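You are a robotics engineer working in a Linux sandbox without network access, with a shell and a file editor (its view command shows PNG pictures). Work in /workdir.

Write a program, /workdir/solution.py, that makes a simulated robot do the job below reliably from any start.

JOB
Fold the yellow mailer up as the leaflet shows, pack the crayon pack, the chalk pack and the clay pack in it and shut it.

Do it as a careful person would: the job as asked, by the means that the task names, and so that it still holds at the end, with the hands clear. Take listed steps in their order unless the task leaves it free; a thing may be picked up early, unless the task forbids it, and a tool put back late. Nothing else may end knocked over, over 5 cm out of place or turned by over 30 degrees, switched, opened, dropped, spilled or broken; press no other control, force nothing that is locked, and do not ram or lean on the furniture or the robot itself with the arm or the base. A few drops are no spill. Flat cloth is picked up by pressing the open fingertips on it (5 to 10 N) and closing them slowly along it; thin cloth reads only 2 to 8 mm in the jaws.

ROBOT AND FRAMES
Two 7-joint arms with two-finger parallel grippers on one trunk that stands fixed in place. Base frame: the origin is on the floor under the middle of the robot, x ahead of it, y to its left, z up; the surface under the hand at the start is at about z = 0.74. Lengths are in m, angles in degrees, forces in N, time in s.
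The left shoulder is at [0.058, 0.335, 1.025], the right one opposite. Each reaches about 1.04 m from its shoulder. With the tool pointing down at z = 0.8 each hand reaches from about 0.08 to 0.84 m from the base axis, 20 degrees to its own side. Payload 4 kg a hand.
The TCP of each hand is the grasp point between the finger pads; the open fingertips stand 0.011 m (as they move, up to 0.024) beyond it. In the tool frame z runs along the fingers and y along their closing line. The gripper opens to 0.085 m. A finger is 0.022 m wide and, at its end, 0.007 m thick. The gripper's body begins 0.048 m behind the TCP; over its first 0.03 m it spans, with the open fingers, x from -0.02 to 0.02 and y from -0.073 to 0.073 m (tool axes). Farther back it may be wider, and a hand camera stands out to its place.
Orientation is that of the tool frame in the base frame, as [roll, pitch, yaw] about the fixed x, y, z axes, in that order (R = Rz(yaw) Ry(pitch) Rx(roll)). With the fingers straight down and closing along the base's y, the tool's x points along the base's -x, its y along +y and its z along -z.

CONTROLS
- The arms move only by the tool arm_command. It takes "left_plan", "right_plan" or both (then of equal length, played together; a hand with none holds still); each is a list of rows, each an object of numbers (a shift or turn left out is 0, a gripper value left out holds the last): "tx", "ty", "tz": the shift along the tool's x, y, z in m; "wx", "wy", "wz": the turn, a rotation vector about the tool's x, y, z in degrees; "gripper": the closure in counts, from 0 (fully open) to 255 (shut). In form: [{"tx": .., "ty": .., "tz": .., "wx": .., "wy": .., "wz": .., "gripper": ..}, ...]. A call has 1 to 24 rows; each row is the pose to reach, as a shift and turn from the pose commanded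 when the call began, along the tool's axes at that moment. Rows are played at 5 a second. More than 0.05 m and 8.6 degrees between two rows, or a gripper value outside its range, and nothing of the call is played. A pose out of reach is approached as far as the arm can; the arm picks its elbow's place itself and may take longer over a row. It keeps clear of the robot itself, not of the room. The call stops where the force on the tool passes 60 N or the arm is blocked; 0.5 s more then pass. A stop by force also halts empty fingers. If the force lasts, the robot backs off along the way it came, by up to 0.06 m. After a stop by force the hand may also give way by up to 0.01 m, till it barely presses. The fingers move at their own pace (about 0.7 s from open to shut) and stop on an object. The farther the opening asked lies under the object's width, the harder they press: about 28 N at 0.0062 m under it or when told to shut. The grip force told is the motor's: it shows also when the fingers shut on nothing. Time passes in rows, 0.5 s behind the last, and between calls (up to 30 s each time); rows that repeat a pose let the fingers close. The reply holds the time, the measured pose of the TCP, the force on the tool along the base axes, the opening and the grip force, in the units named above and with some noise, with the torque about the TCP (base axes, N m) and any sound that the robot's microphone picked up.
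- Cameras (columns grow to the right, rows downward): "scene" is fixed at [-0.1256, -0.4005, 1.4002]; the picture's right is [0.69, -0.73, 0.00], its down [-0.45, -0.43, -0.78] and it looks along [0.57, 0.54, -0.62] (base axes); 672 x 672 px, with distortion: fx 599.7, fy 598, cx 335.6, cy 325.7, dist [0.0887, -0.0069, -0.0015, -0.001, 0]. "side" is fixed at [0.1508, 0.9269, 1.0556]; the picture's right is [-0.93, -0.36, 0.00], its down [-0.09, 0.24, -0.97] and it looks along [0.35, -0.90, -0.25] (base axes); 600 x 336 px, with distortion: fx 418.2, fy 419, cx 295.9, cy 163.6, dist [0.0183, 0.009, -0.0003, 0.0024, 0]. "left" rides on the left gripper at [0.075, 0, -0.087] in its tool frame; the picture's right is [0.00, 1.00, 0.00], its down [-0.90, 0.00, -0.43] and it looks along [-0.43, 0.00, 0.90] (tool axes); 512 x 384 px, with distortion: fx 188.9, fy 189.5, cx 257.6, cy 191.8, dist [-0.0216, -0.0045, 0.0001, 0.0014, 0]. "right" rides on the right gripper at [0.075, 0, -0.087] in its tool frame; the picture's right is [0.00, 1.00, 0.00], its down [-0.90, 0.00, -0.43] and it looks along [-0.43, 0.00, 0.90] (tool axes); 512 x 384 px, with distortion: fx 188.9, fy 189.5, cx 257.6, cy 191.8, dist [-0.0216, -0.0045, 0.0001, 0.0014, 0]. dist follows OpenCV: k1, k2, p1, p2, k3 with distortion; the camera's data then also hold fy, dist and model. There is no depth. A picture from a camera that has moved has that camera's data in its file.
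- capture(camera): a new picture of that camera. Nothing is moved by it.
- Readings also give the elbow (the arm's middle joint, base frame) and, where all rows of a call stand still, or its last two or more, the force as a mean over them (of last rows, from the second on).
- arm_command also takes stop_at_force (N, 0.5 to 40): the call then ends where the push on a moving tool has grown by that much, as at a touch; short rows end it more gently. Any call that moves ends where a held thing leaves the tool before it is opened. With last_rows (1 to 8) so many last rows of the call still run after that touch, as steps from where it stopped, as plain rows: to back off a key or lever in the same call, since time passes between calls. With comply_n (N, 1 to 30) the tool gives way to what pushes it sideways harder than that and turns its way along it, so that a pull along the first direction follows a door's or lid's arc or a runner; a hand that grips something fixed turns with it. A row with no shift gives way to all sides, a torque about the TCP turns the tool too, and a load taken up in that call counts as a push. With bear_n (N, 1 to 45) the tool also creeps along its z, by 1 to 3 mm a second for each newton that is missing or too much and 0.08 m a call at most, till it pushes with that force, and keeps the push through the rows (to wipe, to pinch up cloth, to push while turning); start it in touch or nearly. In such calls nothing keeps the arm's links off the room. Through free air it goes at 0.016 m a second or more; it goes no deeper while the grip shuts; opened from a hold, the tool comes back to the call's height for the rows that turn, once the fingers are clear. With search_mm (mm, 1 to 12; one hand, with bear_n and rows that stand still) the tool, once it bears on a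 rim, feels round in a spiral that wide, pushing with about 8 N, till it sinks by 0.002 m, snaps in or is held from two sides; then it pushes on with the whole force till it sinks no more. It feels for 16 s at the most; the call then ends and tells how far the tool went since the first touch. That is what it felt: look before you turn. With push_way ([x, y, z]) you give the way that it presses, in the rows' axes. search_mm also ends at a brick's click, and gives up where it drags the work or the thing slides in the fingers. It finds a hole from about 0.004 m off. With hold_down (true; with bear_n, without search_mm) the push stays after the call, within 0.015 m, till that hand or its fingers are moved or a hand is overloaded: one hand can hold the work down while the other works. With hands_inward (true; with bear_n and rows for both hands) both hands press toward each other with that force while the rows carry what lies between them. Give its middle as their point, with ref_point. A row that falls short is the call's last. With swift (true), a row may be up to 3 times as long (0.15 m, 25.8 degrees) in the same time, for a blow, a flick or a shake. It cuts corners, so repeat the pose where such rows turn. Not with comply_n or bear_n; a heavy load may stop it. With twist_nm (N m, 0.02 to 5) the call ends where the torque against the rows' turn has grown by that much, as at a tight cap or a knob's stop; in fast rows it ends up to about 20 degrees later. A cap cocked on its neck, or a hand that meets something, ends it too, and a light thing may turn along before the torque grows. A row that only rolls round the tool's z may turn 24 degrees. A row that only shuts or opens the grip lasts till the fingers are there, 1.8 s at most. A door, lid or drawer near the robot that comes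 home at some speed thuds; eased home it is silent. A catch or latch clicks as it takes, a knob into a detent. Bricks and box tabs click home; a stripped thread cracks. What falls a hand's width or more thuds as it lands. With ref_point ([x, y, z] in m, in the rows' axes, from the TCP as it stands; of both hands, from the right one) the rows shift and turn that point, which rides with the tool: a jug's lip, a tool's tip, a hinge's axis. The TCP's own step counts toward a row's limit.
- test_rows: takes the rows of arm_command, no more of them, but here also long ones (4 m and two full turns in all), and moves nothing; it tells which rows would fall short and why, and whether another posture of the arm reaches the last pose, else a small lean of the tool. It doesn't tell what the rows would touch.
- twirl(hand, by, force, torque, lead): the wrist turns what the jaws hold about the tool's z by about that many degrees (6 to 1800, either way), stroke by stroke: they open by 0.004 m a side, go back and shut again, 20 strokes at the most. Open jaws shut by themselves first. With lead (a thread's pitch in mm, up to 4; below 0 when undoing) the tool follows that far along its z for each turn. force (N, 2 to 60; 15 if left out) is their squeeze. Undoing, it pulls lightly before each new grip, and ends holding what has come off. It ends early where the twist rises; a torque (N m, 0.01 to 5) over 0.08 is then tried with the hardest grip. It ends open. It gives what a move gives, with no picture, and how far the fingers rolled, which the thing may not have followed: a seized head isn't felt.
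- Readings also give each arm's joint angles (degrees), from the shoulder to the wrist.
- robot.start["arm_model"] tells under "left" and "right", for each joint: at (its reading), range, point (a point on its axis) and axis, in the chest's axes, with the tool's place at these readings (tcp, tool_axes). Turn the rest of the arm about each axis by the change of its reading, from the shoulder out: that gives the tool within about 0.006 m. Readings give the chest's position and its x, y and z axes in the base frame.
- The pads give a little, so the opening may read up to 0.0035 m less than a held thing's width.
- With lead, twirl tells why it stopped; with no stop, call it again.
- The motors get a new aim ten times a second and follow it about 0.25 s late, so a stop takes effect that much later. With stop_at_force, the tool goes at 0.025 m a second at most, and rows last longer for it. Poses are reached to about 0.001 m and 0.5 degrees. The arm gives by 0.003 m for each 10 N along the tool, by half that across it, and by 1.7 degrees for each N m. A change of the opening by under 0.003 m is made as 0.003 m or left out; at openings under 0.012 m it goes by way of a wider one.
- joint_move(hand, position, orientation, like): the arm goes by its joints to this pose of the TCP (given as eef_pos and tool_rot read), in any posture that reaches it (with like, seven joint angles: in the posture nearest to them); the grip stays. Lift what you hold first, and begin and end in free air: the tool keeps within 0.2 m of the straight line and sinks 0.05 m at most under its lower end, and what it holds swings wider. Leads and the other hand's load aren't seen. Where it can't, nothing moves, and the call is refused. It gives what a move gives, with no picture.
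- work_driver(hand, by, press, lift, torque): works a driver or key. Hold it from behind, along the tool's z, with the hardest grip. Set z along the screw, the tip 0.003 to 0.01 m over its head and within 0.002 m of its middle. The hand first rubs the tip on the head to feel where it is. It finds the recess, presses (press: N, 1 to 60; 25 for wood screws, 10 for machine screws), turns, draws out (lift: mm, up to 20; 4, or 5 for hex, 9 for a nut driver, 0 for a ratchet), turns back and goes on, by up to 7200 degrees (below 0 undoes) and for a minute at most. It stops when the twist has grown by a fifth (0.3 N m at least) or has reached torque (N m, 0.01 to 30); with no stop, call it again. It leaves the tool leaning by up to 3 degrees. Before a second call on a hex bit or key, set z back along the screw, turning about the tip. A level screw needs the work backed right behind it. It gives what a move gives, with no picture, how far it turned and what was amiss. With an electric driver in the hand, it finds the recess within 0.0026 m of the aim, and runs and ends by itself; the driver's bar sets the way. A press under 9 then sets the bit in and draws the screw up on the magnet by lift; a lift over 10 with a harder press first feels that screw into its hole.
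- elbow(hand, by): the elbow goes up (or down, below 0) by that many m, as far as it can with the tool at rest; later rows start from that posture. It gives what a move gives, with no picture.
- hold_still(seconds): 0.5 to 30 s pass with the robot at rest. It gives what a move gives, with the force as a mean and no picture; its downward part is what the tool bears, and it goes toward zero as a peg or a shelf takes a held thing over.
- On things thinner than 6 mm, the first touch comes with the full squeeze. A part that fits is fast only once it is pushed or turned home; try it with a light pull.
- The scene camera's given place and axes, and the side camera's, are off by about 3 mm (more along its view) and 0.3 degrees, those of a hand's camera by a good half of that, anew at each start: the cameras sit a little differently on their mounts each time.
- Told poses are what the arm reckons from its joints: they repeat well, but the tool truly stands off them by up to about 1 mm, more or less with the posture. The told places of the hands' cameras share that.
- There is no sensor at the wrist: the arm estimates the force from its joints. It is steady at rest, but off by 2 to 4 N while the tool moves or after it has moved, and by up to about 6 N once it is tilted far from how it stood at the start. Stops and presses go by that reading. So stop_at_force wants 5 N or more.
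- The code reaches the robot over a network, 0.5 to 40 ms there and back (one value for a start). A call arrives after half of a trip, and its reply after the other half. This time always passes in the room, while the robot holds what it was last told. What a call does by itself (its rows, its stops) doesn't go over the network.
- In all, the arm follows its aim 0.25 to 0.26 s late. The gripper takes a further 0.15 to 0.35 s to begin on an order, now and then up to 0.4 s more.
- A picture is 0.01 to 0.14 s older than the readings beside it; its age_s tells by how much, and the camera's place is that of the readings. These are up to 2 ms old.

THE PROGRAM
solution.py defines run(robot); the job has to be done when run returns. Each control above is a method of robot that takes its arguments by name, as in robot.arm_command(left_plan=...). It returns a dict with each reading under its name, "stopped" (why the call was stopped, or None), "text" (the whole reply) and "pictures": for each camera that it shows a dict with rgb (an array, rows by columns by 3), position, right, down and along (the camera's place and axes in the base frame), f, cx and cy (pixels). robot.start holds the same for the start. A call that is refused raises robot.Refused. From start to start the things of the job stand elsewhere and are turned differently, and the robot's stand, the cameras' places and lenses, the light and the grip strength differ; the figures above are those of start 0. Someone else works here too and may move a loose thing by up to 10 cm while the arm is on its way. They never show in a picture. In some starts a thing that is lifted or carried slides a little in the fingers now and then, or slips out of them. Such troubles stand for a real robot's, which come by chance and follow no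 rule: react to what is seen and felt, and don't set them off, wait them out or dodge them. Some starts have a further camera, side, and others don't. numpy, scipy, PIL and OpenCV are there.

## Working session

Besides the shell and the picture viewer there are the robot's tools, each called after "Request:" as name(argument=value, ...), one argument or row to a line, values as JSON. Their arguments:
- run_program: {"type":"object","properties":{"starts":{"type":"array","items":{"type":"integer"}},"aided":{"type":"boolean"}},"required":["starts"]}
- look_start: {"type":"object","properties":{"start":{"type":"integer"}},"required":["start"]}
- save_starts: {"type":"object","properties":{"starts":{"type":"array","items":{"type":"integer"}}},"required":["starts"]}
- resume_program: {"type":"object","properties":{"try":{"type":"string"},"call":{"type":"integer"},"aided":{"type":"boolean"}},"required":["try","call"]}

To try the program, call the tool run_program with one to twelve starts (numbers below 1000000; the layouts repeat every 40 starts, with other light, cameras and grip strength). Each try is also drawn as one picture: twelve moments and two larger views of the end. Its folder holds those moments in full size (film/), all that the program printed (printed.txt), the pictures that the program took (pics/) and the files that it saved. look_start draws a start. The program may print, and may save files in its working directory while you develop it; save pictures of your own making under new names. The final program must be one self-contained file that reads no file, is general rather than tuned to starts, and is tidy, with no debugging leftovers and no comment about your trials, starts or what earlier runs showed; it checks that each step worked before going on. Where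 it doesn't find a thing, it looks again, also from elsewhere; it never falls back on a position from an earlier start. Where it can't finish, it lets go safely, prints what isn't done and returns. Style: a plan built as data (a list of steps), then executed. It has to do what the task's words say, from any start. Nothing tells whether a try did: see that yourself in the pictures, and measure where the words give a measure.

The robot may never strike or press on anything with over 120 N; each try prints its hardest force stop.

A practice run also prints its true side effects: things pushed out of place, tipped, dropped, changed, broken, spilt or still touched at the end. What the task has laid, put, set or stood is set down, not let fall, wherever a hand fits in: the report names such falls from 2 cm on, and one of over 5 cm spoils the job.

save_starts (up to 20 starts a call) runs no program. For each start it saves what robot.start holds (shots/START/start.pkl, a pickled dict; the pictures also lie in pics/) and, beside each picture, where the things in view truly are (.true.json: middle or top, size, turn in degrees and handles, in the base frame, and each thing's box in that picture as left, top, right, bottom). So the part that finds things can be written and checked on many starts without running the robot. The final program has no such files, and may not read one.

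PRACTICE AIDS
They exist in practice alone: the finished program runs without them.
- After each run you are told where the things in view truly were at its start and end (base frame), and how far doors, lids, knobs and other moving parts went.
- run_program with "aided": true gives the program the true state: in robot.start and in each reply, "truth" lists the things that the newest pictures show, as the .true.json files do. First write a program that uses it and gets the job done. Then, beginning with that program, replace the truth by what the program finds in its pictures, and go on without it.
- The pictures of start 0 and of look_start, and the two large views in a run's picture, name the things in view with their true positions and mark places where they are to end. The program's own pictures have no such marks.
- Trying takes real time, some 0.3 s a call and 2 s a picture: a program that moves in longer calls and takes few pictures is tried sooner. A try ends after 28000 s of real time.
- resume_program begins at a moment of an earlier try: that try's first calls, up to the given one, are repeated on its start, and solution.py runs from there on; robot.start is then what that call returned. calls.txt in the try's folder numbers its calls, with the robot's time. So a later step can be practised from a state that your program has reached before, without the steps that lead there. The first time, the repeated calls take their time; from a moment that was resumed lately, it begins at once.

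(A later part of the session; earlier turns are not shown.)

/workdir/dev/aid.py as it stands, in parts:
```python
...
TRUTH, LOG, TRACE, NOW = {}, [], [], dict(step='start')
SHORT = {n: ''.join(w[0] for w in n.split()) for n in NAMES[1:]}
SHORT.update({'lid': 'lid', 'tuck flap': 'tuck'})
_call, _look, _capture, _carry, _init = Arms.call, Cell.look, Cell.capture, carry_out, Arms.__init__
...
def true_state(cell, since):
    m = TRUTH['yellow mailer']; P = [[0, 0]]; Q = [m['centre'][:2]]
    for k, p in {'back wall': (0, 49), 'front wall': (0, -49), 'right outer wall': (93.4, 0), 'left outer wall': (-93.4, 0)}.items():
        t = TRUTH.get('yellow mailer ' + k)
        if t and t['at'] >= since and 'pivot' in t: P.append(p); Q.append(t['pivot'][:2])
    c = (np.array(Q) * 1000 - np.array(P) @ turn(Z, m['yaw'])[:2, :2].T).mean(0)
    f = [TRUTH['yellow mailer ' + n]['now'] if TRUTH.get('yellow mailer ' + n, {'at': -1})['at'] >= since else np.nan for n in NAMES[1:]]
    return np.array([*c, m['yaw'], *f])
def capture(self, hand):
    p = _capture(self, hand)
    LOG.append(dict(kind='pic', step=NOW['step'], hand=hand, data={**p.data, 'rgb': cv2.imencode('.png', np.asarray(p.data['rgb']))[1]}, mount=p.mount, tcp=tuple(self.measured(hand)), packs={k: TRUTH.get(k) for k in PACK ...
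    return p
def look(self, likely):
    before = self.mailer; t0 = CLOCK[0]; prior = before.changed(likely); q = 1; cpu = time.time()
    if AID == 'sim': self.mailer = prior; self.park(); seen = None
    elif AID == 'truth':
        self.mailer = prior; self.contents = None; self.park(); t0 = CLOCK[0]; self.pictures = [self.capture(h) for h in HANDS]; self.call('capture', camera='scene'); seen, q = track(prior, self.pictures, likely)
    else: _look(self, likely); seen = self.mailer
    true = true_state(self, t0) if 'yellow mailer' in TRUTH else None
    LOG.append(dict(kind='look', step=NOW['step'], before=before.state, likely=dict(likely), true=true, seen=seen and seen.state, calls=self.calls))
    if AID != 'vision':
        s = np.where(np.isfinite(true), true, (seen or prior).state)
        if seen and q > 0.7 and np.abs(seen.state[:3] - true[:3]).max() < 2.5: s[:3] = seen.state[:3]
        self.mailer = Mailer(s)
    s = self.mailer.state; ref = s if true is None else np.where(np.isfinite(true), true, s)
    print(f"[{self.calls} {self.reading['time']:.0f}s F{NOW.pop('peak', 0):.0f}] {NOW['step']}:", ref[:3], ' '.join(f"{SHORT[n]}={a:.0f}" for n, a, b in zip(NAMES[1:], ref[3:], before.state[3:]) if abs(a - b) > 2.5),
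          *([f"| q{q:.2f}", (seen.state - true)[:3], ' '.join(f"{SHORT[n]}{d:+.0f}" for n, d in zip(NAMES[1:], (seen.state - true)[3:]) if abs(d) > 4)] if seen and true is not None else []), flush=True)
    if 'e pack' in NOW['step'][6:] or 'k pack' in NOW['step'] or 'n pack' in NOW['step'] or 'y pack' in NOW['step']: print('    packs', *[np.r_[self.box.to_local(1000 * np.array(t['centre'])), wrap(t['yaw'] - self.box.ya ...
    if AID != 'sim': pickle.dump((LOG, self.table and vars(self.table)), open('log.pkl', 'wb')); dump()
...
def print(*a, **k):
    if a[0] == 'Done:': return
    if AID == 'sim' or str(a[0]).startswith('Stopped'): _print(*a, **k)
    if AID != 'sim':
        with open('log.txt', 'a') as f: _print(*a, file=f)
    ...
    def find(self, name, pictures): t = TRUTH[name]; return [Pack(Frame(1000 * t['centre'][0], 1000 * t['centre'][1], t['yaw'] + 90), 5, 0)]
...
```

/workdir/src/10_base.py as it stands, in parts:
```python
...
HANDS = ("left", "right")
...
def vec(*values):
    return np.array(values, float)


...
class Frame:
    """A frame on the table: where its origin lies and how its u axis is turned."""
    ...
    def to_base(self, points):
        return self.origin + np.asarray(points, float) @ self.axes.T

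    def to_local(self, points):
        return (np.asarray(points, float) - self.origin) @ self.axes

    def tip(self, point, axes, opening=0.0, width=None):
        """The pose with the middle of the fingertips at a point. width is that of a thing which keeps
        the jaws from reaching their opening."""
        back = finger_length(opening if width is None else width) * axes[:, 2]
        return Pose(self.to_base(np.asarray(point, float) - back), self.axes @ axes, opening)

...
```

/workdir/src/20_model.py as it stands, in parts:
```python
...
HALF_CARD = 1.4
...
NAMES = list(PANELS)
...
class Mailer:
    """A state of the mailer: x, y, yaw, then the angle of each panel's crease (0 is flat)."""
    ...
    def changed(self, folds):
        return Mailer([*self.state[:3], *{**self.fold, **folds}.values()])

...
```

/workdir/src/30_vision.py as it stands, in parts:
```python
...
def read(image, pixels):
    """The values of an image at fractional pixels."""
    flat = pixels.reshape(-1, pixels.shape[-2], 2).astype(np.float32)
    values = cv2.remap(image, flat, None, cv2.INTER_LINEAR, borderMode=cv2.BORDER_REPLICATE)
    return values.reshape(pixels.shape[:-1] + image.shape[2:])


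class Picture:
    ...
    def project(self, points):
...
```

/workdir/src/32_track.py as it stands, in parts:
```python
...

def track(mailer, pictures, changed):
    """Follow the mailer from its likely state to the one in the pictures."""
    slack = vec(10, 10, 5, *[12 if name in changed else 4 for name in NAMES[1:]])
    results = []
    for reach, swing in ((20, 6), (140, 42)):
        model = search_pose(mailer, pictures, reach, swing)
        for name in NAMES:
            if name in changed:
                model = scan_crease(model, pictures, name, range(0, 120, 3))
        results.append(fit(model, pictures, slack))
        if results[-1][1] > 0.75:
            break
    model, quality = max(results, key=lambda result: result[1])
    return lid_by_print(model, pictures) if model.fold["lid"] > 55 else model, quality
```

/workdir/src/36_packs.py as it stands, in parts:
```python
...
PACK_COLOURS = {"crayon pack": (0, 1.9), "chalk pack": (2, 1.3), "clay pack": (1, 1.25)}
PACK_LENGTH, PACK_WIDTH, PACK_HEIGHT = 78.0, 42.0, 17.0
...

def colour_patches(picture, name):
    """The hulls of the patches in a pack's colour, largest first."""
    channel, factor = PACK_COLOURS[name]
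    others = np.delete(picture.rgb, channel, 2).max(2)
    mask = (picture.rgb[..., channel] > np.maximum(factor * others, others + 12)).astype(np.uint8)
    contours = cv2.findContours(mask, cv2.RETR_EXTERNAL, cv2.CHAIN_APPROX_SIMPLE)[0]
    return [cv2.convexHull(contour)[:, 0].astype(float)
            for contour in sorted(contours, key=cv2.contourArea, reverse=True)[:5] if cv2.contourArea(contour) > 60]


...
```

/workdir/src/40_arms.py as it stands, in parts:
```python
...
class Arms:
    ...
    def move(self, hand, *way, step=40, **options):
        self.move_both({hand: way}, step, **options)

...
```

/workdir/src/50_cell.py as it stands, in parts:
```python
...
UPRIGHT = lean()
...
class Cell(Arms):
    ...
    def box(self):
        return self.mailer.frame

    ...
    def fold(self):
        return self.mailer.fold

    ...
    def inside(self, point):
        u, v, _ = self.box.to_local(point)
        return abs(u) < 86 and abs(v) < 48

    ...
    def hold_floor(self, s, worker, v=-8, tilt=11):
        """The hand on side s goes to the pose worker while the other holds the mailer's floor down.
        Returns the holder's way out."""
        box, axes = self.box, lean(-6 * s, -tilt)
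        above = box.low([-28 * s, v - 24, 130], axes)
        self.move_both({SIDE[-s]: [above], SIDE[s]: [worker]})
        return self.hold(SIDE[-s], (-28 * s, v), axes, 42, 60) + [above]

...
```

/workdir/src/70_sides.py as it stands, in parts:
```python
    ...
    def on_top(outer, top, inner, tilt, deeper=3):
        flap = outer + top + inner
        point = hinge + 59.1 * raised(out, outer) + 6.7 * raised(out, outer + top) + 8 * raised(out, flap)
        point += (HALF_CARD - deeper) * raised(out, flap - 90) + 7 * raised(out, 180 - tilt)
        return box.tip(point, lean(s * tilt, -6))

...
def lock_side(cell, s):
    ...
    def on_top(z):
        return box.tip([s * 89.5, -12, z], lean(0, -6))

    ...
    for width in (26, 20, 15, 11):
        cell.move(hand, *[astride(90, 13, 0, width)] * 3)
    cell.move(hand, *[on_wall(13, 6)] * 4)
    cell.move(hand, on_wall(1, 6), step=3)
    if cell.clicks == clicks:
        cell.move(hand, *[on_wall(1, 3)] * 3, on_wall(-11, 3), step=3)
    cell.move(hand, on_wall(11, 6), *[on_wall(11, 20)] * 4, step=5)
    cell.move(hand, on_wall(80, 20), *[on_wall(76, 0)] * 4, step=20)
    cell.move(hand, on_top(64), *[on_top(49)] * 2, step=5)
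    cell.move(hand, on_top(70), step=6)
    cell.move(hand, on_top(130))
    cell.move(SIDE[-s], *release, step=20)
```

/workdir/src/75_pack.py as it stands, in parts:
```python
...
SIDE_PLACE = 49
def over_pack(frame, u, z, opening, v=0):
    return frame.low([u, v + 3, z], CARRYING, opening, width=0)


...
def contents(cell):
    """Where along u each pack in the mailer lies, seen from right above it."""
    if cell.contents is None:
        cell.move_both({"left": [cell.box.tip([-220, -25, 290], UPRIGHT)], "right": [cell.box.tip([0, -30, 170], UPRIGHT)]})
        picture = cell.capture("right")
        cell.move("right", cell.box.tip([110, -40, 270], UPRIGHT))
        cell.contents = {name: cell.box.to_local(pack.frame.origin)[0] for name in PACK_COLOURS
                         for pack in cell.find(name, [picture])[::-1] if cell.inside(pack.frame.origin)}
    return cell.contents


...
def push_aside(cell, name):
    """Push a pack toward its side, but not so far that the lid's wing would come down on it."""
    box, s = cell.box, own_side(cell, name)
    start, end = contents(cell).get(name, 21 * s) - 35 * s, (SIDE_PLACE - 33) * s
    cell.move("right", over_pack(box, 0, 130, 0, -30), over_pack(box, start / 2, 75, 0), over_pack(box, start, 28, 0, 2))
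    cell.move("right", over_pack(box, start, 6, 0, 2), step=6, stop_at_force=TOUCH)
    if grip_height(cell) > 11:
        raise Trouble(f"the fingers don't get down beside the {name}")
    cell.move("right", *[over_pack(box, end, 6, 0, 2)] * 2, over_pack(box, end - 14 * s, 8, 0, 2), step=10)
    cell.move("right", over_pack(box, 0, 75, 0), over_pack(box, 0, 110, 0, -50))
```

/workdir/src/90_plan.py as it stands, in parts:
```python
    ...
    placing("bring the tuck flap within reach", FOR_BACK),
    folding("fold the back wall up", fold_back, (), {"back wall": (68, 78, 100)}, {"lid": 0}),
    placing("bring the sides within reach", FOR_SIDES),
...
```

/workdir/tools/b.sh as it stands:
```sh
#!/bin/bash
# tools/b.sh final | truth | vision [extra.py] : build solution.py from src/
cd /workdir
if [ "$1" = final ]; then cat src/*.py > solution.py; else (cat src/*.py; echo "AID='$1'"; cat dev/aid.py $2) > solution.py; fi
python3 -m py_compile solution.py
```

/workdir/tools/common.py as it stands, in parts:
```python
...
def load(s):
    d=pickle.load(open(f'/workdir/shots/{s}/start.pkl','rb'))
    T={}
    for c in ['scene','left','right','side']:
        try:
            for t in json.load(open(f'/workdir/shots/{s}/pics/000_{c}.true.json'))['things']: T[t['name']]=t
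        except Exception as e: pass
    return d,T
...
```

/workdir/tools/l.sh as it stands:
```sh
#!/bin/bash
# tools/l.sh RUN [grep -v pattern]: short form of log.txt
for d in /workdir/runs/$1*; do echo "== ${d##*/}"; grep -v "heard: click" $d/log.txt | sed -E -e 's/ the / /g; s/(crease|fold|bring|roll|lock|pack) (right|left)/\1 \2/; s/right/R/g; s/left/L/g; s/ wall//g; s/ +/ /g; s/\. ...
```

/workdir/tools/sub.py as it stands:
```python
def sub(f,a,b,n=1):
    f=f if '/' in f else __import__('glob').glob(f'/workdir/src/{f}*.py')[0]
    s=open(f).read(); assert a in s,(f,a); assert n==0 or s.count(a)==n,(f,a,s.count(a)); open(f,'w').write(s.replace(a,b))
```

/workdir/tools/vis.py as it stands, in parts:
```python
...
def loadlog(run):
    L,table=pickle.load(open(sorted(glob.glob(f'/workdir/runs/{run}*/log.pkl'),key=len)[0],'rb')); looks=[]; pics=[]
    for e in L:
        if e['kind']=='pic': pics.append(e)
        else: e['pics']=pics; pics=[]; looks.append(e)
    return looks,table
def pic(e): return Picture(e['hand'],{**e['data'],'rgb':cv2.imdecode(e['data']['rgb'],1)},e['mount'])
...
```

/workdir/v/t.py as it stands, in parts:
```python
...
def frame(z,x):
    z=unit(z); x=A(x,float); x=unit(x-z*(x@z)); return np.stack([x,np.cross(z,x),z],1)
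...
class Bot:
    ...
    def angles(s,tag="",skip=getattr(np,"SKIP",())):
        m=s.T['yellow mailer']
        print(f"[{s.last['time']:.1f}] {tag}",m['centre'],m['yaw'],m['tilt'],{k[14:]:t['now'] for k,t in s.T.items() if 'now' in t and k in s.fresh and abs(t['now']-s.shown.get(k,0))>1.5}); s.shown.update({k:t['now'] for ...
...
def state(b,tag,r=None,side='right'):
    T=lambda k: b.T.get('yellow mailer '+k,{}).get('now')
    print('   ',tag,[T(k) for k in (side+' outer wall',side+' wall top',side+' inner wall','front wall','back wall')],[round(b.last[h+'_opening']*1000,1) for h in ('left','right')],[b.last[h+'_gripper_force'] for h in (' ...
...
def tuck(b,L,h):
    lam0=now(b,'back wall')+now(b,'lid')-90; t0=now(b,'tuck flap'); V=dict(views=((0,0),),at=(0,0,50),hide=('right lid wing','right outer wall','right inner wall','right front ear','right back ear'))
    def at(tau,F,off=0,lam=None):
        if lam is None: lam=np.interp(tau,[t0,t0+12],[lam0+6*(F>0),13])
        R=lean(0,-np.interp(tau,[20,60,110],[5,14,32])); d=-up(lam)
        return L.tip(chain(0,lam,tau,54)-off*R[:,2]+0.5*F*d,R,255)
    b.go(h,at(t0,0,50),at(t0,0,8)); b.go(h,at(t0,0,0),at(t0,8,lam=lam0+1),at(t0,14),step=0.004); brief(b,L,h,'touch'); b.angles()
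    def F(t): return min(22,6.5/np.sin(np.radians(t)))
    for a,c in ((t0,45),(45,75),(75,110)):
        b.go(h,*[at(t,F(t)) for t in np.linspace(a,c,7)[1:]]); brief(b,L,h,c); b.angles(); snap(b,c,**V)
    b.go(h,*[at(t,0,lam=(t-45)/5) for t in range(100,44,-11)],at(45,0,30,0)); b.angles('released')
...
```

View /workdir/v/a.png

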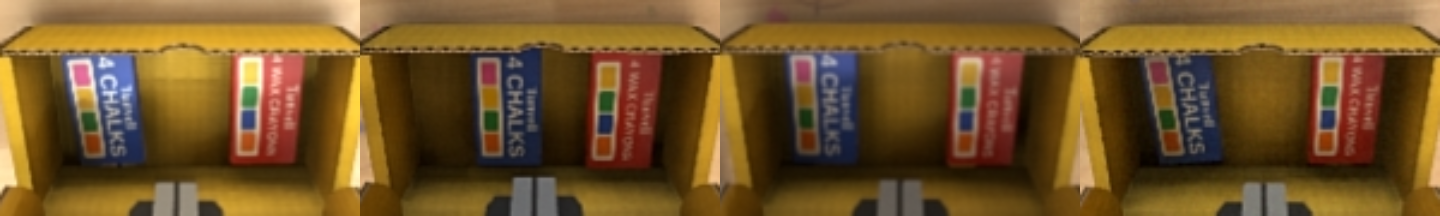

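```bash
cd /workdir; cat > v/p.py <<'E'
exec(open('/workdir/tools/vis.py').read())
T=pickle.load(open('/workdir/runs/062_start4/trace.pkl','rb'))
for e in T:
    if e['n'] in (170,171,172,183,184,185,199,200,201,202): B=Frame(*e['box'][:3]); print(e['n'],e['who'][-4][:9],(e['force']['left']@B.axes).round(),np.array(e['q']['left']).round(),B.to_local(e['pose']['left'][0]).round(1))
print([e['text'][:420] for e in T if e['n']==185])
COL=PACK_COLOURS
def colour_mask(picture,name):
    channel, factor = PACK_COLOURS[name]
    others = np.delete(picture.rgb, channel, 2).max(2)
    return picture.rgb[..., channel] > np.maximum(factor * others, others + 8)
def packs_in(box,picture):
    u=np.arange(-84,85); grid=picture.project(box.to_base(np.array(list(product(u,range(-34,42),[19.8])),float)))
    prof=lambda mask:np.convolve(read(mask.astype(np.float32),grid).reshape(len(u),-1).sum(1),np.ones(43),'same')
    other=prof(~picture.card); out={}
    for n in COL:
        c=prof(colour_mask(picture,n)); k=(other+c*1.0-1e4*(c<0.8*c.max())).argmax(); out[n[:3]]=(int(u[k]),int(c[k]))
    return out
for run in ('062_start26','062_start28','062_start4','062_start5'):
    L,t=loadlog(run); seen=set()
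    for k,e in enumerate(L):
        if k and ('aside' in e['step'] or 'clay' in e['step'] or 'fold the tuck' in e['step']):
            pe=e['pics'][0]; B=Frame(*L[k-1]['seen'][:3]); tr=[int(round(B.to_local(1000*np.array(pe['packs'][n]['centre']))[0])) for n in COL]
            key=tuple(np.array(tr)//8)
            if key not in seen: print(run[-2:],tr,packs_in(B,pic(pe)))
            seen.add(key)
E
python3 v/p.py
```

```text
170 hold [ 0. -0. 32.] [-48.  54. -61. 129.  83.  37. 113.] [-31.3  -4.5  27.6]
171 hold [ 0.  1. 44.] [-48.  53. -61. 129.  84.  37. 113.] [-31.3  -4.7  27.5]
172 fold_ear [-0.  1. 44.] [-48.  53. -61. 129.  84.  37. 113.] [-31.3  -4.7  27.5]
183 hold [-1.  1. 44.] [-47.  52. -59. 130.  83.  35. 113.] [-31.6  -4.2  27.6]
184 fold_ear [-1.  1. 43.] [-47.  52. -59. 130.  83.  35. 113.] [-31.6  -4.2  27.6]
185 fold_ear [-0. -1.  3.] [-48.  52. -59. 129.  83.  35. 113.] [-32.7  -4.3  28.5]
199 hold [ 0.  0. -0.] [-84.  71. -94. 102.  46.  84. 166.] [-178.   -69.6  153.4]
200 hold [ 0.  0. -0.] [-84.  71. -94. 102.  46.  84. 166.] [-178.1  -69.6  153.4]
201 fold_ear [-1. -2. -1.] [-95.  85. -86. 125.  68.  59. 158.] [-129.1  -90.3   35.3]
202 fold_ear [-1.  4.  2.] [-72.  79. -83. 118.  62.  63. 147.] [-63.5 -48.7  37.6]
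['time: 271.7\nleft_eef_pos: [0.4283, 0.337, 0.7685]\nleft_tool_rot: [-174.0, 10.6, 175.7]\nleft_ft_force: [-1.0, 0.2, 2.6]\nleft_ft_torque: [0.13, -0.02, 0.12]\nleft_opening: 0.0\nleft_gripper_force: 29.3\nleft_joint angles: [-47.7, 52.2, -59.2, 129.4, 82.6, 35.3, 113.3]\nleft_elbow: [0.2749, 0.579, 1.2871]\nright_eef_pos: [0.457, 0.2358, 0.7779]\nright_tool_rot: [152.9, 16.4, 166.7]\nright_ft_force: [-0.5, 0.3, 1.5]\nright_ft_to']
26 [-19, 297, 297] {'cra': (-20, 1642), 'cha': (-20, 78), 'cla': (-20, 85)}
26 [-51, 22, 297] {'cra': (-51, 1562), 'cha': (22, 1018), 'cla': (21, 87)}
26 [-51, 50, 297] {'cra': (-52, 1579), 'cha': (48, 988), 'cla': (-52, 95)}
28 [-21, 269, 256] {'cra': (-22, 2172), 'cha': (-22, 69), 'cla': (-22, 85)}
28 [-51, 20, 256] {'cra': (-51, 2128), 'cha': (20, 791), 'cla': (20, 82)}
28 [-51, 51, 257] {'cra': (-51, 2101), 'cha': (52, 851), 'cla': (-51, 90)}
28 [-51, 52, 4] {'cra': (-52, 2106), 'cha': (38, 898), 'cla': (5, 2007)}
t4 [-21, 229, 216] {'cra': (-21, 1941), 'cha': (-22, 64), 'cla': (-22, 82)}
t4 [-50, 21, 216] {'cra': (-50, 1795), 'cha': (21, 982), 'cla': (21, 75)}
t4 [-50, 50, 216] {'cra': (-51, 1837), 'cha': (49, 972), 'cla': (50, 64)}
t5 [-22, 391, 368] {'cra': (-21, 2036), 'cha': (-22, 77), 'cla': (-22, 86)}
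t5 [-51, 20, 367] {'cra': (-51, 1953), 'cha': (20, 762), 'cla': (20, 79)}
t5 [-52, 20, 368] {'cra': (-52, 2037), 'cha': (20, 791), 'cla': (20, 79)}
t5 [-52, 49, 367] {'cra': (-52, 2021), 'cha': (49, 615), 'cla': (49, 74)}
t5 [-52, 49, 368] {'cra': (-52, 1991), 'cha': (49, 593), 'cla': (-52, 91)}
```

```bash
cd /workdir; python3 - <<'E'
exec(open('tools/sub.py').read())
sub('32','''def track(mailer, pictures, changed):
    """Follow the mailer from its likely state to the one in the pictures."""
    slack = vec(10, 10, 5, *[12 if name in changed else 4 for name in NAMES[1:]])
''','''def held_fast(mailer, changed):
    """The creases that the locked sides hold fast, with their angles."""
    locked = [side for side in HANDS if mailer.fold[f"{side} outer wall"] > 80 and f"{side} outer wall" not in changed]
    parts = {"outer wall": 89.5, "wall top": 94, "inner wall": 85.5, "front ear": 89.5, "back ear": 89.5}
    walls = {"front wall": 90, "back wall": 90} if len(locked) == 2 else {}
    return {**{f"{side} {part}": angle for side in locked for part, angle in parts.items()}, **walls}


def track(mailer, pictures, changed):
    """Follow the mailer from its likely state to the one in the pictures."""
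    fast = held_fast(mailer, changed)
    mailer = mailer.changed(fast)
    slack = vec(10, 10, 5, *[0 if name in fast else 12 if name in changed else 4 for name in NAMES[1:]])
''')
sub('36','''def colour_patches(picture, name):
    """The hulls of the patches in a pack's colour, largest first."""
    channel, factor = PACK_COLOURS[name]
    others = np.delete(picture.rgb, channel, 2).max(2)
    mask = (picture.rgb[..., channel] > np.maximum(factor * others, others + 12)).astype(np.uint8)
    contours = cv2.findContours(mask, cv2.RETR_EXTERNAL, cv2.CHAIN_APPROX_SIMPLE)[0]
''','''def in_colour(picture, name):
    channel, factor = PACK_COLOURS[name]
    others = np.delete(picture.rgb, channel, 2).max(2)
    return picture.rgb[..., channel] > np.maximum(factor * others, others + 9)


def colour_patches(picture, name):
    """The hulls of the patches in a pack's colour, largest first."""
    mask = in_colour(picture, name).astype(np.uint8)
    contours = cv2.findContours(mask, cv2.RETR_EXTERNAL, cv2.CHAIN_APPROX_SIMPLE)[0]
''')
open('src/36_packs.py','a').write('''def packs_inside(box, picture):
    """Where along u each pack in the mailer lies. In the shade there, only parts of a pack show its colour;
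    the rest of it is told from the card."""
    places = np.arange(-84, 85)
    spots = np.array(list(product(places, range(-34, 42), [2 * HALF_CARD + PACK_HEIGHT])))
    pixels = picture.project(box.to_base(spots))

    def area(mask):
        strips = read(mask.astype(np.float32), pixels).reshape(len(places), -1).sum(1)
        return np.convolve(strips, np.ones(int(PACK_WIDTH) + 1), "same")

    coloured = {name: area(in_colour(picture, name)) for name in PACK_COLOURS}
    rest = area(~picture.card) - sum(coloured.values())
    return {name: places[((rest + 2 * own) * (own > 0.8 * own.max())).argmax()]
            for name, own in coloured.items() if own.max() > 280}


''')
sub('75','''        picture = cell.capture("right")
        cell.move("right", cell.box.tip([110, -40, 270], UPRIGHT))
        cell.contents = {name: cell.box.to_local(pack.frame.origin)[0] for name in PACK_COLOURS
                         for pack in cell.find(name, [picture])[::-1] if cell.inside(pack.frame.origin)}
''','''        cell.contents = packs_inside(cell.box, cell.capture("right"))
        cell.move("right", cell.box.tip([110, -40, 270], UPRIGHT))
''')
sub('75',"over_pack(box, start, 28, 0, 2)","over_pack(box, start, 28, 0, 4)")
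sub('75',"over_pack(box, start, 6, 0, 2)","over_pack(box, start, 6, 0, 4)")
sub('75',"*[over_pack(box, end, 6, 0, 2)] * 2, over_pack(box, end - 14 * s, 8, 0, 2)","*[over_pack(box, end, 6, 0, 4)] * 2, over_pack(box, end - 14 * s, 8, 0, 4)")
sub('75',"(SIDE_PLACE - 33) * s","(SIDE_PLACE - 34) * s")
sub('50',"(-28 * s, v), axes, 42, 60)","(-28 * s, v), axes, 36, 60)")
sub('70','''    cell.move(hand, on_top(64), *[on_top(49)] * 2, step=5)
    cell.move(hand, on_top(70), step=6)
''','''    for z in (49, 46):
        cell.move(hand, on_top(64), *[on_top(z)] * 2, step=5)
        cell.move(hand, on_top(70), step=6)
        if cell.clicks > clicks:
            break
''')
sub('dev/aid.py',"    else: _look(self, likely); seen = self.mailer\n","    else: _look(self, likely); seen = self.mailer; q = NOW['q']\n")
open('dev/aid.py','a').write('''_track = track
def track(*a): r = _track(*a); NOW['q'] = r[1]; return r
''')
E
grep -c "heard: click" runs/062*/log.txt | tr '\n' ' '; cat > v/p.py <<'E'
exec(open('/workdir/tools/vis.py').read())
from multiprocessing import Pool
def go(run):
    L,t=loadlog(run); m=None; out=[]
    for e in L:
        if 'lock the right' in e['step']: m=Mailer(e['seen']); continue
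        if m and ('pack' not in e['step'][-12:] or 'near' in e['step']):
            m,q=track(Mailer([*e['before'][:3],*m.state[3:]]).changed(e['likely']),[pic(p) for p in e['pics'][-2:]],e['likely']); d=m.state-e['true']
            out.append(f"{d[0]:.1f},{d[1]:.1f} q{q:.2f} "+''.join(f'{SHORT[n]}{x:+.0f}' for n,x in zip(NAMES[1:],d[3:]) if abs(x)>3 and n in('lid','tuck flap','left lid wing','right lid wing','left outer wall')))
    return run[-2:]+' '+' | '.join(out)
print(*Pool(4).map(go,('062_start26','062_start28','062_start4','062_start5','061_start2')),sep='\n')
E
python3 v/p.py
```

```text
runs/062_start26/log.txt:2 runs/062_start28/log.txt:2 runs/062_start4/log.txt:2 runs/062_start5/log.txt:2 26 -2.3,2.2 q0.88  | -0.8,0.0 q0.91  | -0.9,1.5 q0.89  | -0.6,0.9 q0.91 tuck+4rlw+3 | -0.9,1.4 q0.92 tuck+3
28 -1.3,-1.1 q0.91  | -0.1,-0.9 q0.92  | 0.2,-0.3 q0.90  | -0.0,-0.1 q0.90 tuck+3 | -0.1,-0.8 q0.86 tuck+4 | 0.2,-0.0 q0.90  | 0.3,-0.1 q0.84 tuck+6
t4 -0.1,-1.4 q0.89 lid+3 | -1.0,-1.2 q0.88 lid+4 | 0.2,0.4 q0.80  | 0.2,0.6 q0.83  | 0.1,-0.1 q0.83 tuck+3
t5 -1.3,0.0 q0.92 tuck+4 | -0.8,-0.4 q0.91 tuck+4 | -0.6,0.4 q0.83 tuck+16 | -0.7,1.5 q0.82 tuck+22 | -0.4,-0.1 q0.78 lid-3tuck+23
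t2 -3.1,-0.3 q0.90 lid+5llw+4 | -2.4,-1.3 q0.88 lid+5llw+4low-3 | -1.4,-0.0 q0.68 lid-8tuck+17rlw+3 | -1.6,0.6 q0.68 lid-8tuck+13rlw-4 | -1.2,0.1 q0.76 lid-4tuck+6 | -1.1,-0.2 q0.79  | -0.5,0.3 q0.79 
```

```bash
cd /workdir; python3 - <<'E'
exec(open('tools/sub.py').read())
sub('32','''    slack = vec(10, 10, 5, *[0 if name in fast else 12 if name in changed else 4 for name in NAMES[1:]])
''','''    still = [*fast, "lid", "tuck flap"]
    slack = vec(10, 10, 5, *[12 if name in changed else 0 if name in still else 3 for name in NAMES[1:]])
''')
sub('90','''{"back wall": (68, 78, 100)}, {"lid": 0}),''','''{"back wall": (68, 78, 100)}, {"lid": 0, "tuck flap": 22}),''')
E
python3 v/p.py | cut -c1-200; tools/b.sh vision
```

```text
26 -2.3,2.2 q0.88  | -0.8,-0.0 q0.92  | -0.9,1.3 q0.73 rlw-3llw-4 | -0.5,0.8 q0.91 rlw+3 | -0.9,1.3 q0.92 
28 -1.2,-1.2 q0.91  | -0.1,-0.9 q0.93  | 0.3,-0.4 q0.71  | 0.0,-0.1 q0.89  | -0.1,-0.7 q0.87  | 0.2,-0.0 q0.91  | 0.3,-0.1 q0.84 tuck+6
t4 -0.1,-1.4 q0.89  | -0.9,-1.2 q0.88  | 0.3,0.8 q0.59 rlw-6llw-5 | 0.2,0.9 q0.81 llw-4 | 0.2,0.1 q0.83 
t5 -1.3,-0.1 q0.92 tuck+4 | -1.6,-0.4 q0.89 tuck+4 | -0.0,0.3 q0.83 tuck+4 | -0.7,1.4 q0.84 lid-3tuck+4 | -0.3,-0.1 q0.79 lid-3tuck+4
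t2 -3.1,-0.4 q0.90 lid+3 | -2.4,-1.5 q0.85 lid+3low-4 | 12.1,-0.9 q0.43 lid+3rlw+6llw+9 | -1.5,0.4 q0.80  | -1.0,-0.2 q0.78  | -1.1,-0.2 q0.78  | -0.5,0.3 q0.79 
```

```bash
cd /workdir; python3 - <<'E'
exec(open('tools/sub.py').read())
sub('32','''[*fast, "lid", "tuck flap"]''','''[*fast, "tuck flap"]''')
E
python3 v/p.py | cut -c1-200; tools/b.sh vision
```

```text
26 -2.3,2.2 q0.88  | -0.8,-0.0 q0.92  | -0.9,1.6 q0.89  | -0.5,0.8 q0.91 rlw+4 | -0.9,1.3 q0.92 
28 -1.3,-1.2 q0.91  | -0.1,-0.9 q0.92  | 0.2,-0.3 q0.90  | 0.0,-0.0 q0.89  | -0.1,-0.7 q0.88  | 0.2,-0.0 q0.91  | 0.3,-0.1 q0.84 tuck+6
t4 -0.1,-1.3 q0.89  | -0.9,-1.2 q0.88 lid+4 | 0.2,-0.2 q0.78  | 0.3,0.8 q0.82 llw-3 | 0.2,0.0 q0.83 
t5 -1.3,-0.1 q0.92 tuck+4 | -0.8,-0.5 q0.92 tuck+4 | -0.6,0.2 q0.85 tuck+4 | -0.7,1.4 q0.84 lid-3tuck+4 | -0.3,-0.1 q0.79 lid-3tuck+4
t2 -3.1,-0.5 q0.90 lid+5llw+3 | -2.5,-1.4 q0.88 lid+5llw+3low-3 | -1.5,-0.0 q0.77  | -1.3,0.3 q0.80  | -1.0,-0.2 q0.78  | -1.1,-0.2 q0.78  | -0.5,0.3 q0.79 
```

Request:
run_program(
  starts=[41,43,46,47,49,50,51,52,53,54],
  aided=true,
)

```text
start 41: the program ran to its end; ended at 714 s after 471 calls; force stops 0; side effects: kit box lid is still touched; kit box flap is still touched; picture: runs/063_start41/film.png
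truly, at the start (base frame, m): yellow mailer middle [0.352, 0.212, 0.741], turned -79.0 degrees; crayon pack middle [0.312, -0.167, 0.753], turned -78.0 degrees; yellow mailer inside top [0.356, 0.213, 0.743], turned -79.0 degrees; chalk pack middle [0.391, -0.155, 0.753], turned -87.0 degrees; clay pack middle [0.47, -0.144, 0.753], turned -79.0 degrees; yellow mailer left lid wing middle [0.485, 0.344, 0.741], turned to 0.0 degrees (shut 90.0, open 0.0); yellow mailer lid middle [0.505, 0.242, 0.741], turned to -0.0 degrees (shut 90.0, open 0.0); yellow mailer back wall middle [0.43, 0.227, 0.741], turned to -0.0 degrees (shut 90.0, open 0.0); yellow mailer left back ear middle [0.406, 0.336, 0.741], turned to 0.0 degrees (shut 90.0, open 0.0); art goods tray middle [0.391, -0.155, 0.747], turned -82.0 degrees; yellow mailer tuck flap middle [0.577, 0.256, 0.741], turned to -0.0 degrees (shut 90.0, open 0.0); yellow mailer left outer wall middle [0.329, 0.333, 0.741], turned to -0.0 degrees (shut 90.0, open 0.0); yellow mailer left wall top middle [0.322, 0.365, 0.741], turned to -0.0 degrees (shut 90.0, open 0.0); yellow mailer right lid wing middle [0.525, 0.141, 0.741], turned to 0.0 degrees (shut 90.0, open 0.0); yellow mailer right back ear middle [0.449, 0.118, 0.741], turned to 0.0 degrees (shut 90.0, open 0.0); yellow mailer left inner wall middle [0.316, 0.396, 0.741], turned to -0.0 degrees (shut 90.0, open 0.0)
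truly, at the end (base frame, m): yellow mailer middle [0.446, 0.137, 0.741], turned -95.0 degrees; crayon pack middle [0.451, 0.19, 0.751], turned -9.0 degrees; yellow mailer inside top [0.45, 0.137, 0.743], turned -95.0 degrees; chalk pack middle [0.441, 0.091, 0.751], turned -6.0 degrees; clay pack middle [0.444, 0.138, 0.751], turned -5.0 degrees; yellow mailer tuck flap middle [0.429, 0.139, 0.837], turned to 146.6 degrees (shut 90.0, open 0.0); yellow mailer lid middle [0.458, 0.136, 0.831], turned to 47.9 degrees (shut 90.0, open 0.0); yellow mailer right lid wing middle [0.437, 0.057, 0.815], turned to 93.5 degrees (shut 90.0, open 0.0); yellow mailer front wall middle [0.397, 0.142, 0.771], turned to 90.2 degrees (shut 90.0, open 0.0); yellow mailer left lid wing middle [0.451, 0.218, 0.815], turned to 93.6 degrees (shut 90.0, open 0.0); yellow mailer right wall top middle [0.439, 0.048, 0.8], turned to 93.9 degrees (shut 90.0, open 0.0); yellow mailer back wall middle [0.494, 0.133, 0.771], turned to 91.3 degrees (shut 90.0, open 0.0); yellow mailer left wall top middle [0.454, 0.227, 0.8], turned to 94.3 degrees (shut 90.0, open 0.0); yellow mailer right inner wall middle [0.439, 0.051, 0.771], turned to 85.4 degrees (shut 90.0, open 0.0); yellow mailer right front ear middle [0.411, 0.05, 0.769], turned to 89.4 degrees (shut 90.0, open 0.0); yellow mailer right outer wall middle [0.438, 0.044, 0.771], turned to 89.6 degrees (shut 90.0, open 0.0)
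truly, parts that move: yellow mailer left lid wing turns from 90 (shut) to 0 (open) degrees: 0 at the start, 0 to 172 on the way, 93.6 at the end; yellow mailer lid turns from 90 (shut) to 0 (open) degrees: -0 at the start, -12.8 to 49.4 on the way, 47.9 at the end; yellow mailer back wall turns from 90 (shut) to 0 (open) degrees: -0 at the start, -0 to 145 on the way, 91.3 at the end; yellow mailer left back ear turns from 90 (shut) to 0 (open) degrees: 0 at the start, -16.4 to 172 on the way, 89.4 at the end; yellow mailer tuck flap turns from 90 (shut) to 0 (open) degrees: -0 at the start, -0 to 160.8 on the way, 146.6 at the end; yellow mailer left outer wall turns from 90 (shut) to 0 (open) degrees: -0 at the start, -0.1 to 90.4 on the way, 89.6 at the end; yellow mailer left wall top turns from 90 (shut) to 0 (open) degrees: -0 at the start, -0 to 108.9 on the way, 94.3 at the end; yellow mailer right lid wing turns from 90 (shut) to 0 (open) degrees: 0 at the start, 0 to 172 on the way, 93.5 at the end
Stopped: the right hand can't reach its place. Not done: shut the lid.

start 43: the program ran to its end; ended at 710 s after 464 calls; force stops 0; side effects: none; picture: runs/063_start43/film.png
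truly, at the start (base frame, m): yellow mailer middle [0.324, 0.184, 0.741], turned -85.0 degrees; crayon pack middle [0.308, -0.169, 0.753], turned -67.0 degrees; yellow mailer inside top [0.328, 0.184, 0.743], turned -85.0 degrees; chalk pack middle [0.383, -0.143, 0.753], turned -76.0 degrees; clay pack middle [0.459, -0.118, 0.753], turned -68.0 degrees; yellow mailer left lid wing middle [0.47, 0.3, 0.741], turned to 0.0 degrees (shut 90.0, open 0.0); yellow mailer left back ear middle [0.391, 0.301, 0.741], turned to 0.0 degrees (shut 90.0, open 0.0); yellow mailer lid middle [0.479, 0.197, 0.741], turned to -0.0 degrees (shut 90.0, open 0.0); yellow mailer tuck flap middle [0.552, 0.203, 0.741], turned to -0.0 degrees (shut 90.0, open 0.0); yellow mailer back wall middle [0.403, 0.19, 0.741], turned to -0.0 degrees (shut 90.0, open 0.0); green plug middle [0.477, -0.327, 0.746], turned -90.0 degrees; art goods tray middle [0.383, -0.143, 0.747], turned -71.0 degrees; yellow mailer left outer wall middle [0.314, 0.306, 0.741], turned to -0.0 degrees (shut 90.0, open 0.0); yellow mailer left wall top middle [0.311, 0.339, 0.741], turned to -0.0 degrees (shut 90.0, open 0.0); green plug middle [0.477, -0.353, 0.746], turned -90.0 degrees; yellow mailer left inner wall middle [0.308, 0.371, 0.741], turned to -0.0 degrees (shut 90.0, open 0.0)
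truly, at the end (base frame, m): yellow mailer middle [0.463, 0.135, 0.741], turned -95.0 degrees; crayon pack middle [0.466, 0.189, 0.751], turned -5.0 degrees; yellow mailer inside top [0.467, 0.135, 0.743], turned -95.0 degrees; chalk pack middle [0.459, 0.088, 0.751], turned -5.0 degrees; clay pack middle [0.463, 0.136, 0.751], turned -5.0 degrees; yellow mailer left wall top middle [0.471, 0.225, 0.8], turned to 94.0 degrees (shut 90.0, open 0.0); yellow mailer right wall top middle [0.455, 0.045, 0.8], turned to 93.9 degrees (shut 90.0, open 0.0); yellow mailer left lid wing middle [0.471, 0.215, 0.777], turned to 93.6 degrees (shut 90.0, open 0.0); yellow mailer left outer wall middle [0.471, 0.228, 0.771], turned to 89.6 degrees (shut 90.0, open 0.0); yellow mailer right lid wing middle [0.458, 0.054, 0.777], turned to 93.3 degrees (shut 90.0, open 0.0); yellow mailer left front ear middle [0.443, 0.227, 0.77], turned to 89.4 degrees (shut 90.0, open 0.0); yellow mailer left inner wall middle [0.471, 0.221, 0.771], turned to 85.3 degrees (shut 90.0, open 0.0); yellow mailer right outer wall middle [0.455, 0.042, 0.771], turned to 89.6 degrees (shut 90.0, open 0.0); yellow mailer right front ear middle [0.427, 0.047, 0.77], turned to 89.4 degrees (shut 90.0, open 0.0); yellow mailer right inner wall middle [0.456, 0.049, 0.771], turned to 85.4 degrees (shut 90.0, open 0.0); yellow mailer left back ear middle [0.498, 0.222, 0.769], turned to 89.4 degrees (shut 90.0, open 0.0)
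truly, parts that move: yellow mailer left lid wing turns from 90 (shut) to 0 (open) degrees: 0 at the start, 0 to 172 on the way, 93.6 at the end; yellow mailer left back ear turns from 90 (shut) to 0 (open) degrees: 0 at the start, -16 to 172 on the way, 89.4 at the end; yellow mailer lid turns from 90 (shut) to 0 (open) degrees: -0 at the start, -12.1 to 91.5 on the way, 91.5 at the end; yellow mailer tuck flap turns from 90 (shut) to 0 (open) degrees: -0 at the start, -0 to 122.7 on the way, 88.1 at the end; yellow mailer back wall turns from 90 (shut) to 0 (open) degrees: -0 at the start, -0 to 144.9 on the way, 91.3 at the end; yellow mailer left outer wall turns from 90 (shut) to 0 (open) degrees: -0 at the start, -0.1 to 90.5 on the way, 89.6 at the end; yellow mailer left wall top turns from 90 (shut) to 0 (open) degrees: -0 at the start, -0 to 109.8 on the way, 94 at the end; yellow mailer left inner wall turns from 90 (shut) to 0 (open) degrees: -0 at the start, -0.1 to 110.1 on the way, 85.3 at the end

start 46: the program ran to its end; ended at 705 s after 463 calls; force stops 0; side effects: none; picture: runs/063_start46/film.png
truly, at the start (base frame, m): yellow mailer middle [0.347, 0.157, 0.741], turned -104.0 degrees; crayon pack middle [0.358, -0.146, 0.753], turned -78.0 degrees; yellow mailer inside top [0.351, 0.156, 0.743], turned -104.0 degrees; chalk pack middle [0.438, -0.135, 0.753], turned -87.0 degrees; clay pack middle [0.517, -0.123, 0.753], turned -79.0 degrees; yellow mailer left lid wing middle [0.522, 0.22, 0.741], turned to 0.0 degrees (shut 90.0, open 0.0); yellow mailer left back ear middle [0.448, 0.247, 0.741], turned to 0.0 degrees (shut 90.0, open 0.0); yellow mailer lid middle [0.498, 0.12, 0.741], turned to -0.0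 degrees (shut 90.0, open 0.0); yellow mailer back wall middle [0.423, 0.138, 0.741], turned to -0.0 degrees (shut 90.0, open 0.0); yellow mailer tuck flap middle [0.569, 0.103, 0.741], turned to -0.0 degrees (shut 90.0, open 0.0); mailer leaflet middle [0.73, 0.152, 0.873], turned -97.0 degrees; yellow mailer left outer wall middle [0.376, 0.276, 0.741], turned to -0.0 degrees (shut 90.0, open 0.0); yellow mailer left wall top middle [0.384, 0.308, 0.741], turned to -0.0 degrees (shut 90.0, open 0.0); yellow mailer left inner wall middle [0.392, 0.339, 0.741], turned to -0.0 degrees (shut 90.0, open 0.0); yellow mailer right lid wing middle [0.473, 0.02, 0.741], turned to 0.0 degrees (shut 90.0, open 0.0); yellow mailer right back ear middle [0.395, 0.031, 0.741], turned to 0.0 degrees (shut 90.0, open 0.0)
truly, at the end (base frame, m): yellow mailer middle [0.462, 0.144, 0.741], turned -96.0 degrees; crayon pack middle [0.463, 0.198, 0.751], turned -6.0 degrees; yellow mailer inside top [0.466, 0.144, 0.743], turned -96.0 degrees; chalk pack middle [0.456, 0.097, 0.751], turned -6.0 degrees; clay pack middle [0.46, 0.149, 0.751], turned -6.0 degrees; yellow mailer left wall top middle [0.471, 0.234, 0.8], turned to 94.5 degrees (shut 90.0, open 0.0); yellow mailer right wall top middle [0.453, 0.054, 0.8], turned to 93.8 degrees (shut 90.0, open 0.0); yellow mailer left lid wing middle [0.471, 0.224, 0.777], turned to 93.6 degrees (shut 90.0, open 0.0); yellow mailer right lid wing middle [0.455, 0.064, 0.777], turned to 93.1 degrees (shut 90.0, open 0.0); yellow mailer left outer wall middle [0.471, 0.237, 0.771], turned to 89.6 degrees (shut 90.0, open 0.0); yellow mailer left front ear middle [0.443, 0.237, 0.77], turned to 89.4 degrees (shut 90.0, open 0.0); yellow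 mailer left inner wall middle [0.47, 0.23, 0.771], turned to 84.8 degrees (shut 90.0, open 0.0); yellow mailer right outer wall middle [0.453, 0.051, 0.771], turned to 89.5 degrees (shut 90.0, open 0.0); yellow mailer right front ear middle [0.425, 0.057, 0.77], turned to 89.4 degrees (shut 90.0, open 0.0); yellow mailer right inner wall middle [0.453, 0.058, 0.771], turned to 85.5 degrees (shut 90.0, open 0.0); yellow mailer lid middle [0.462, 0.144, 0.798], turned to 91.5 degrees (shut 90.0, open 0.0)
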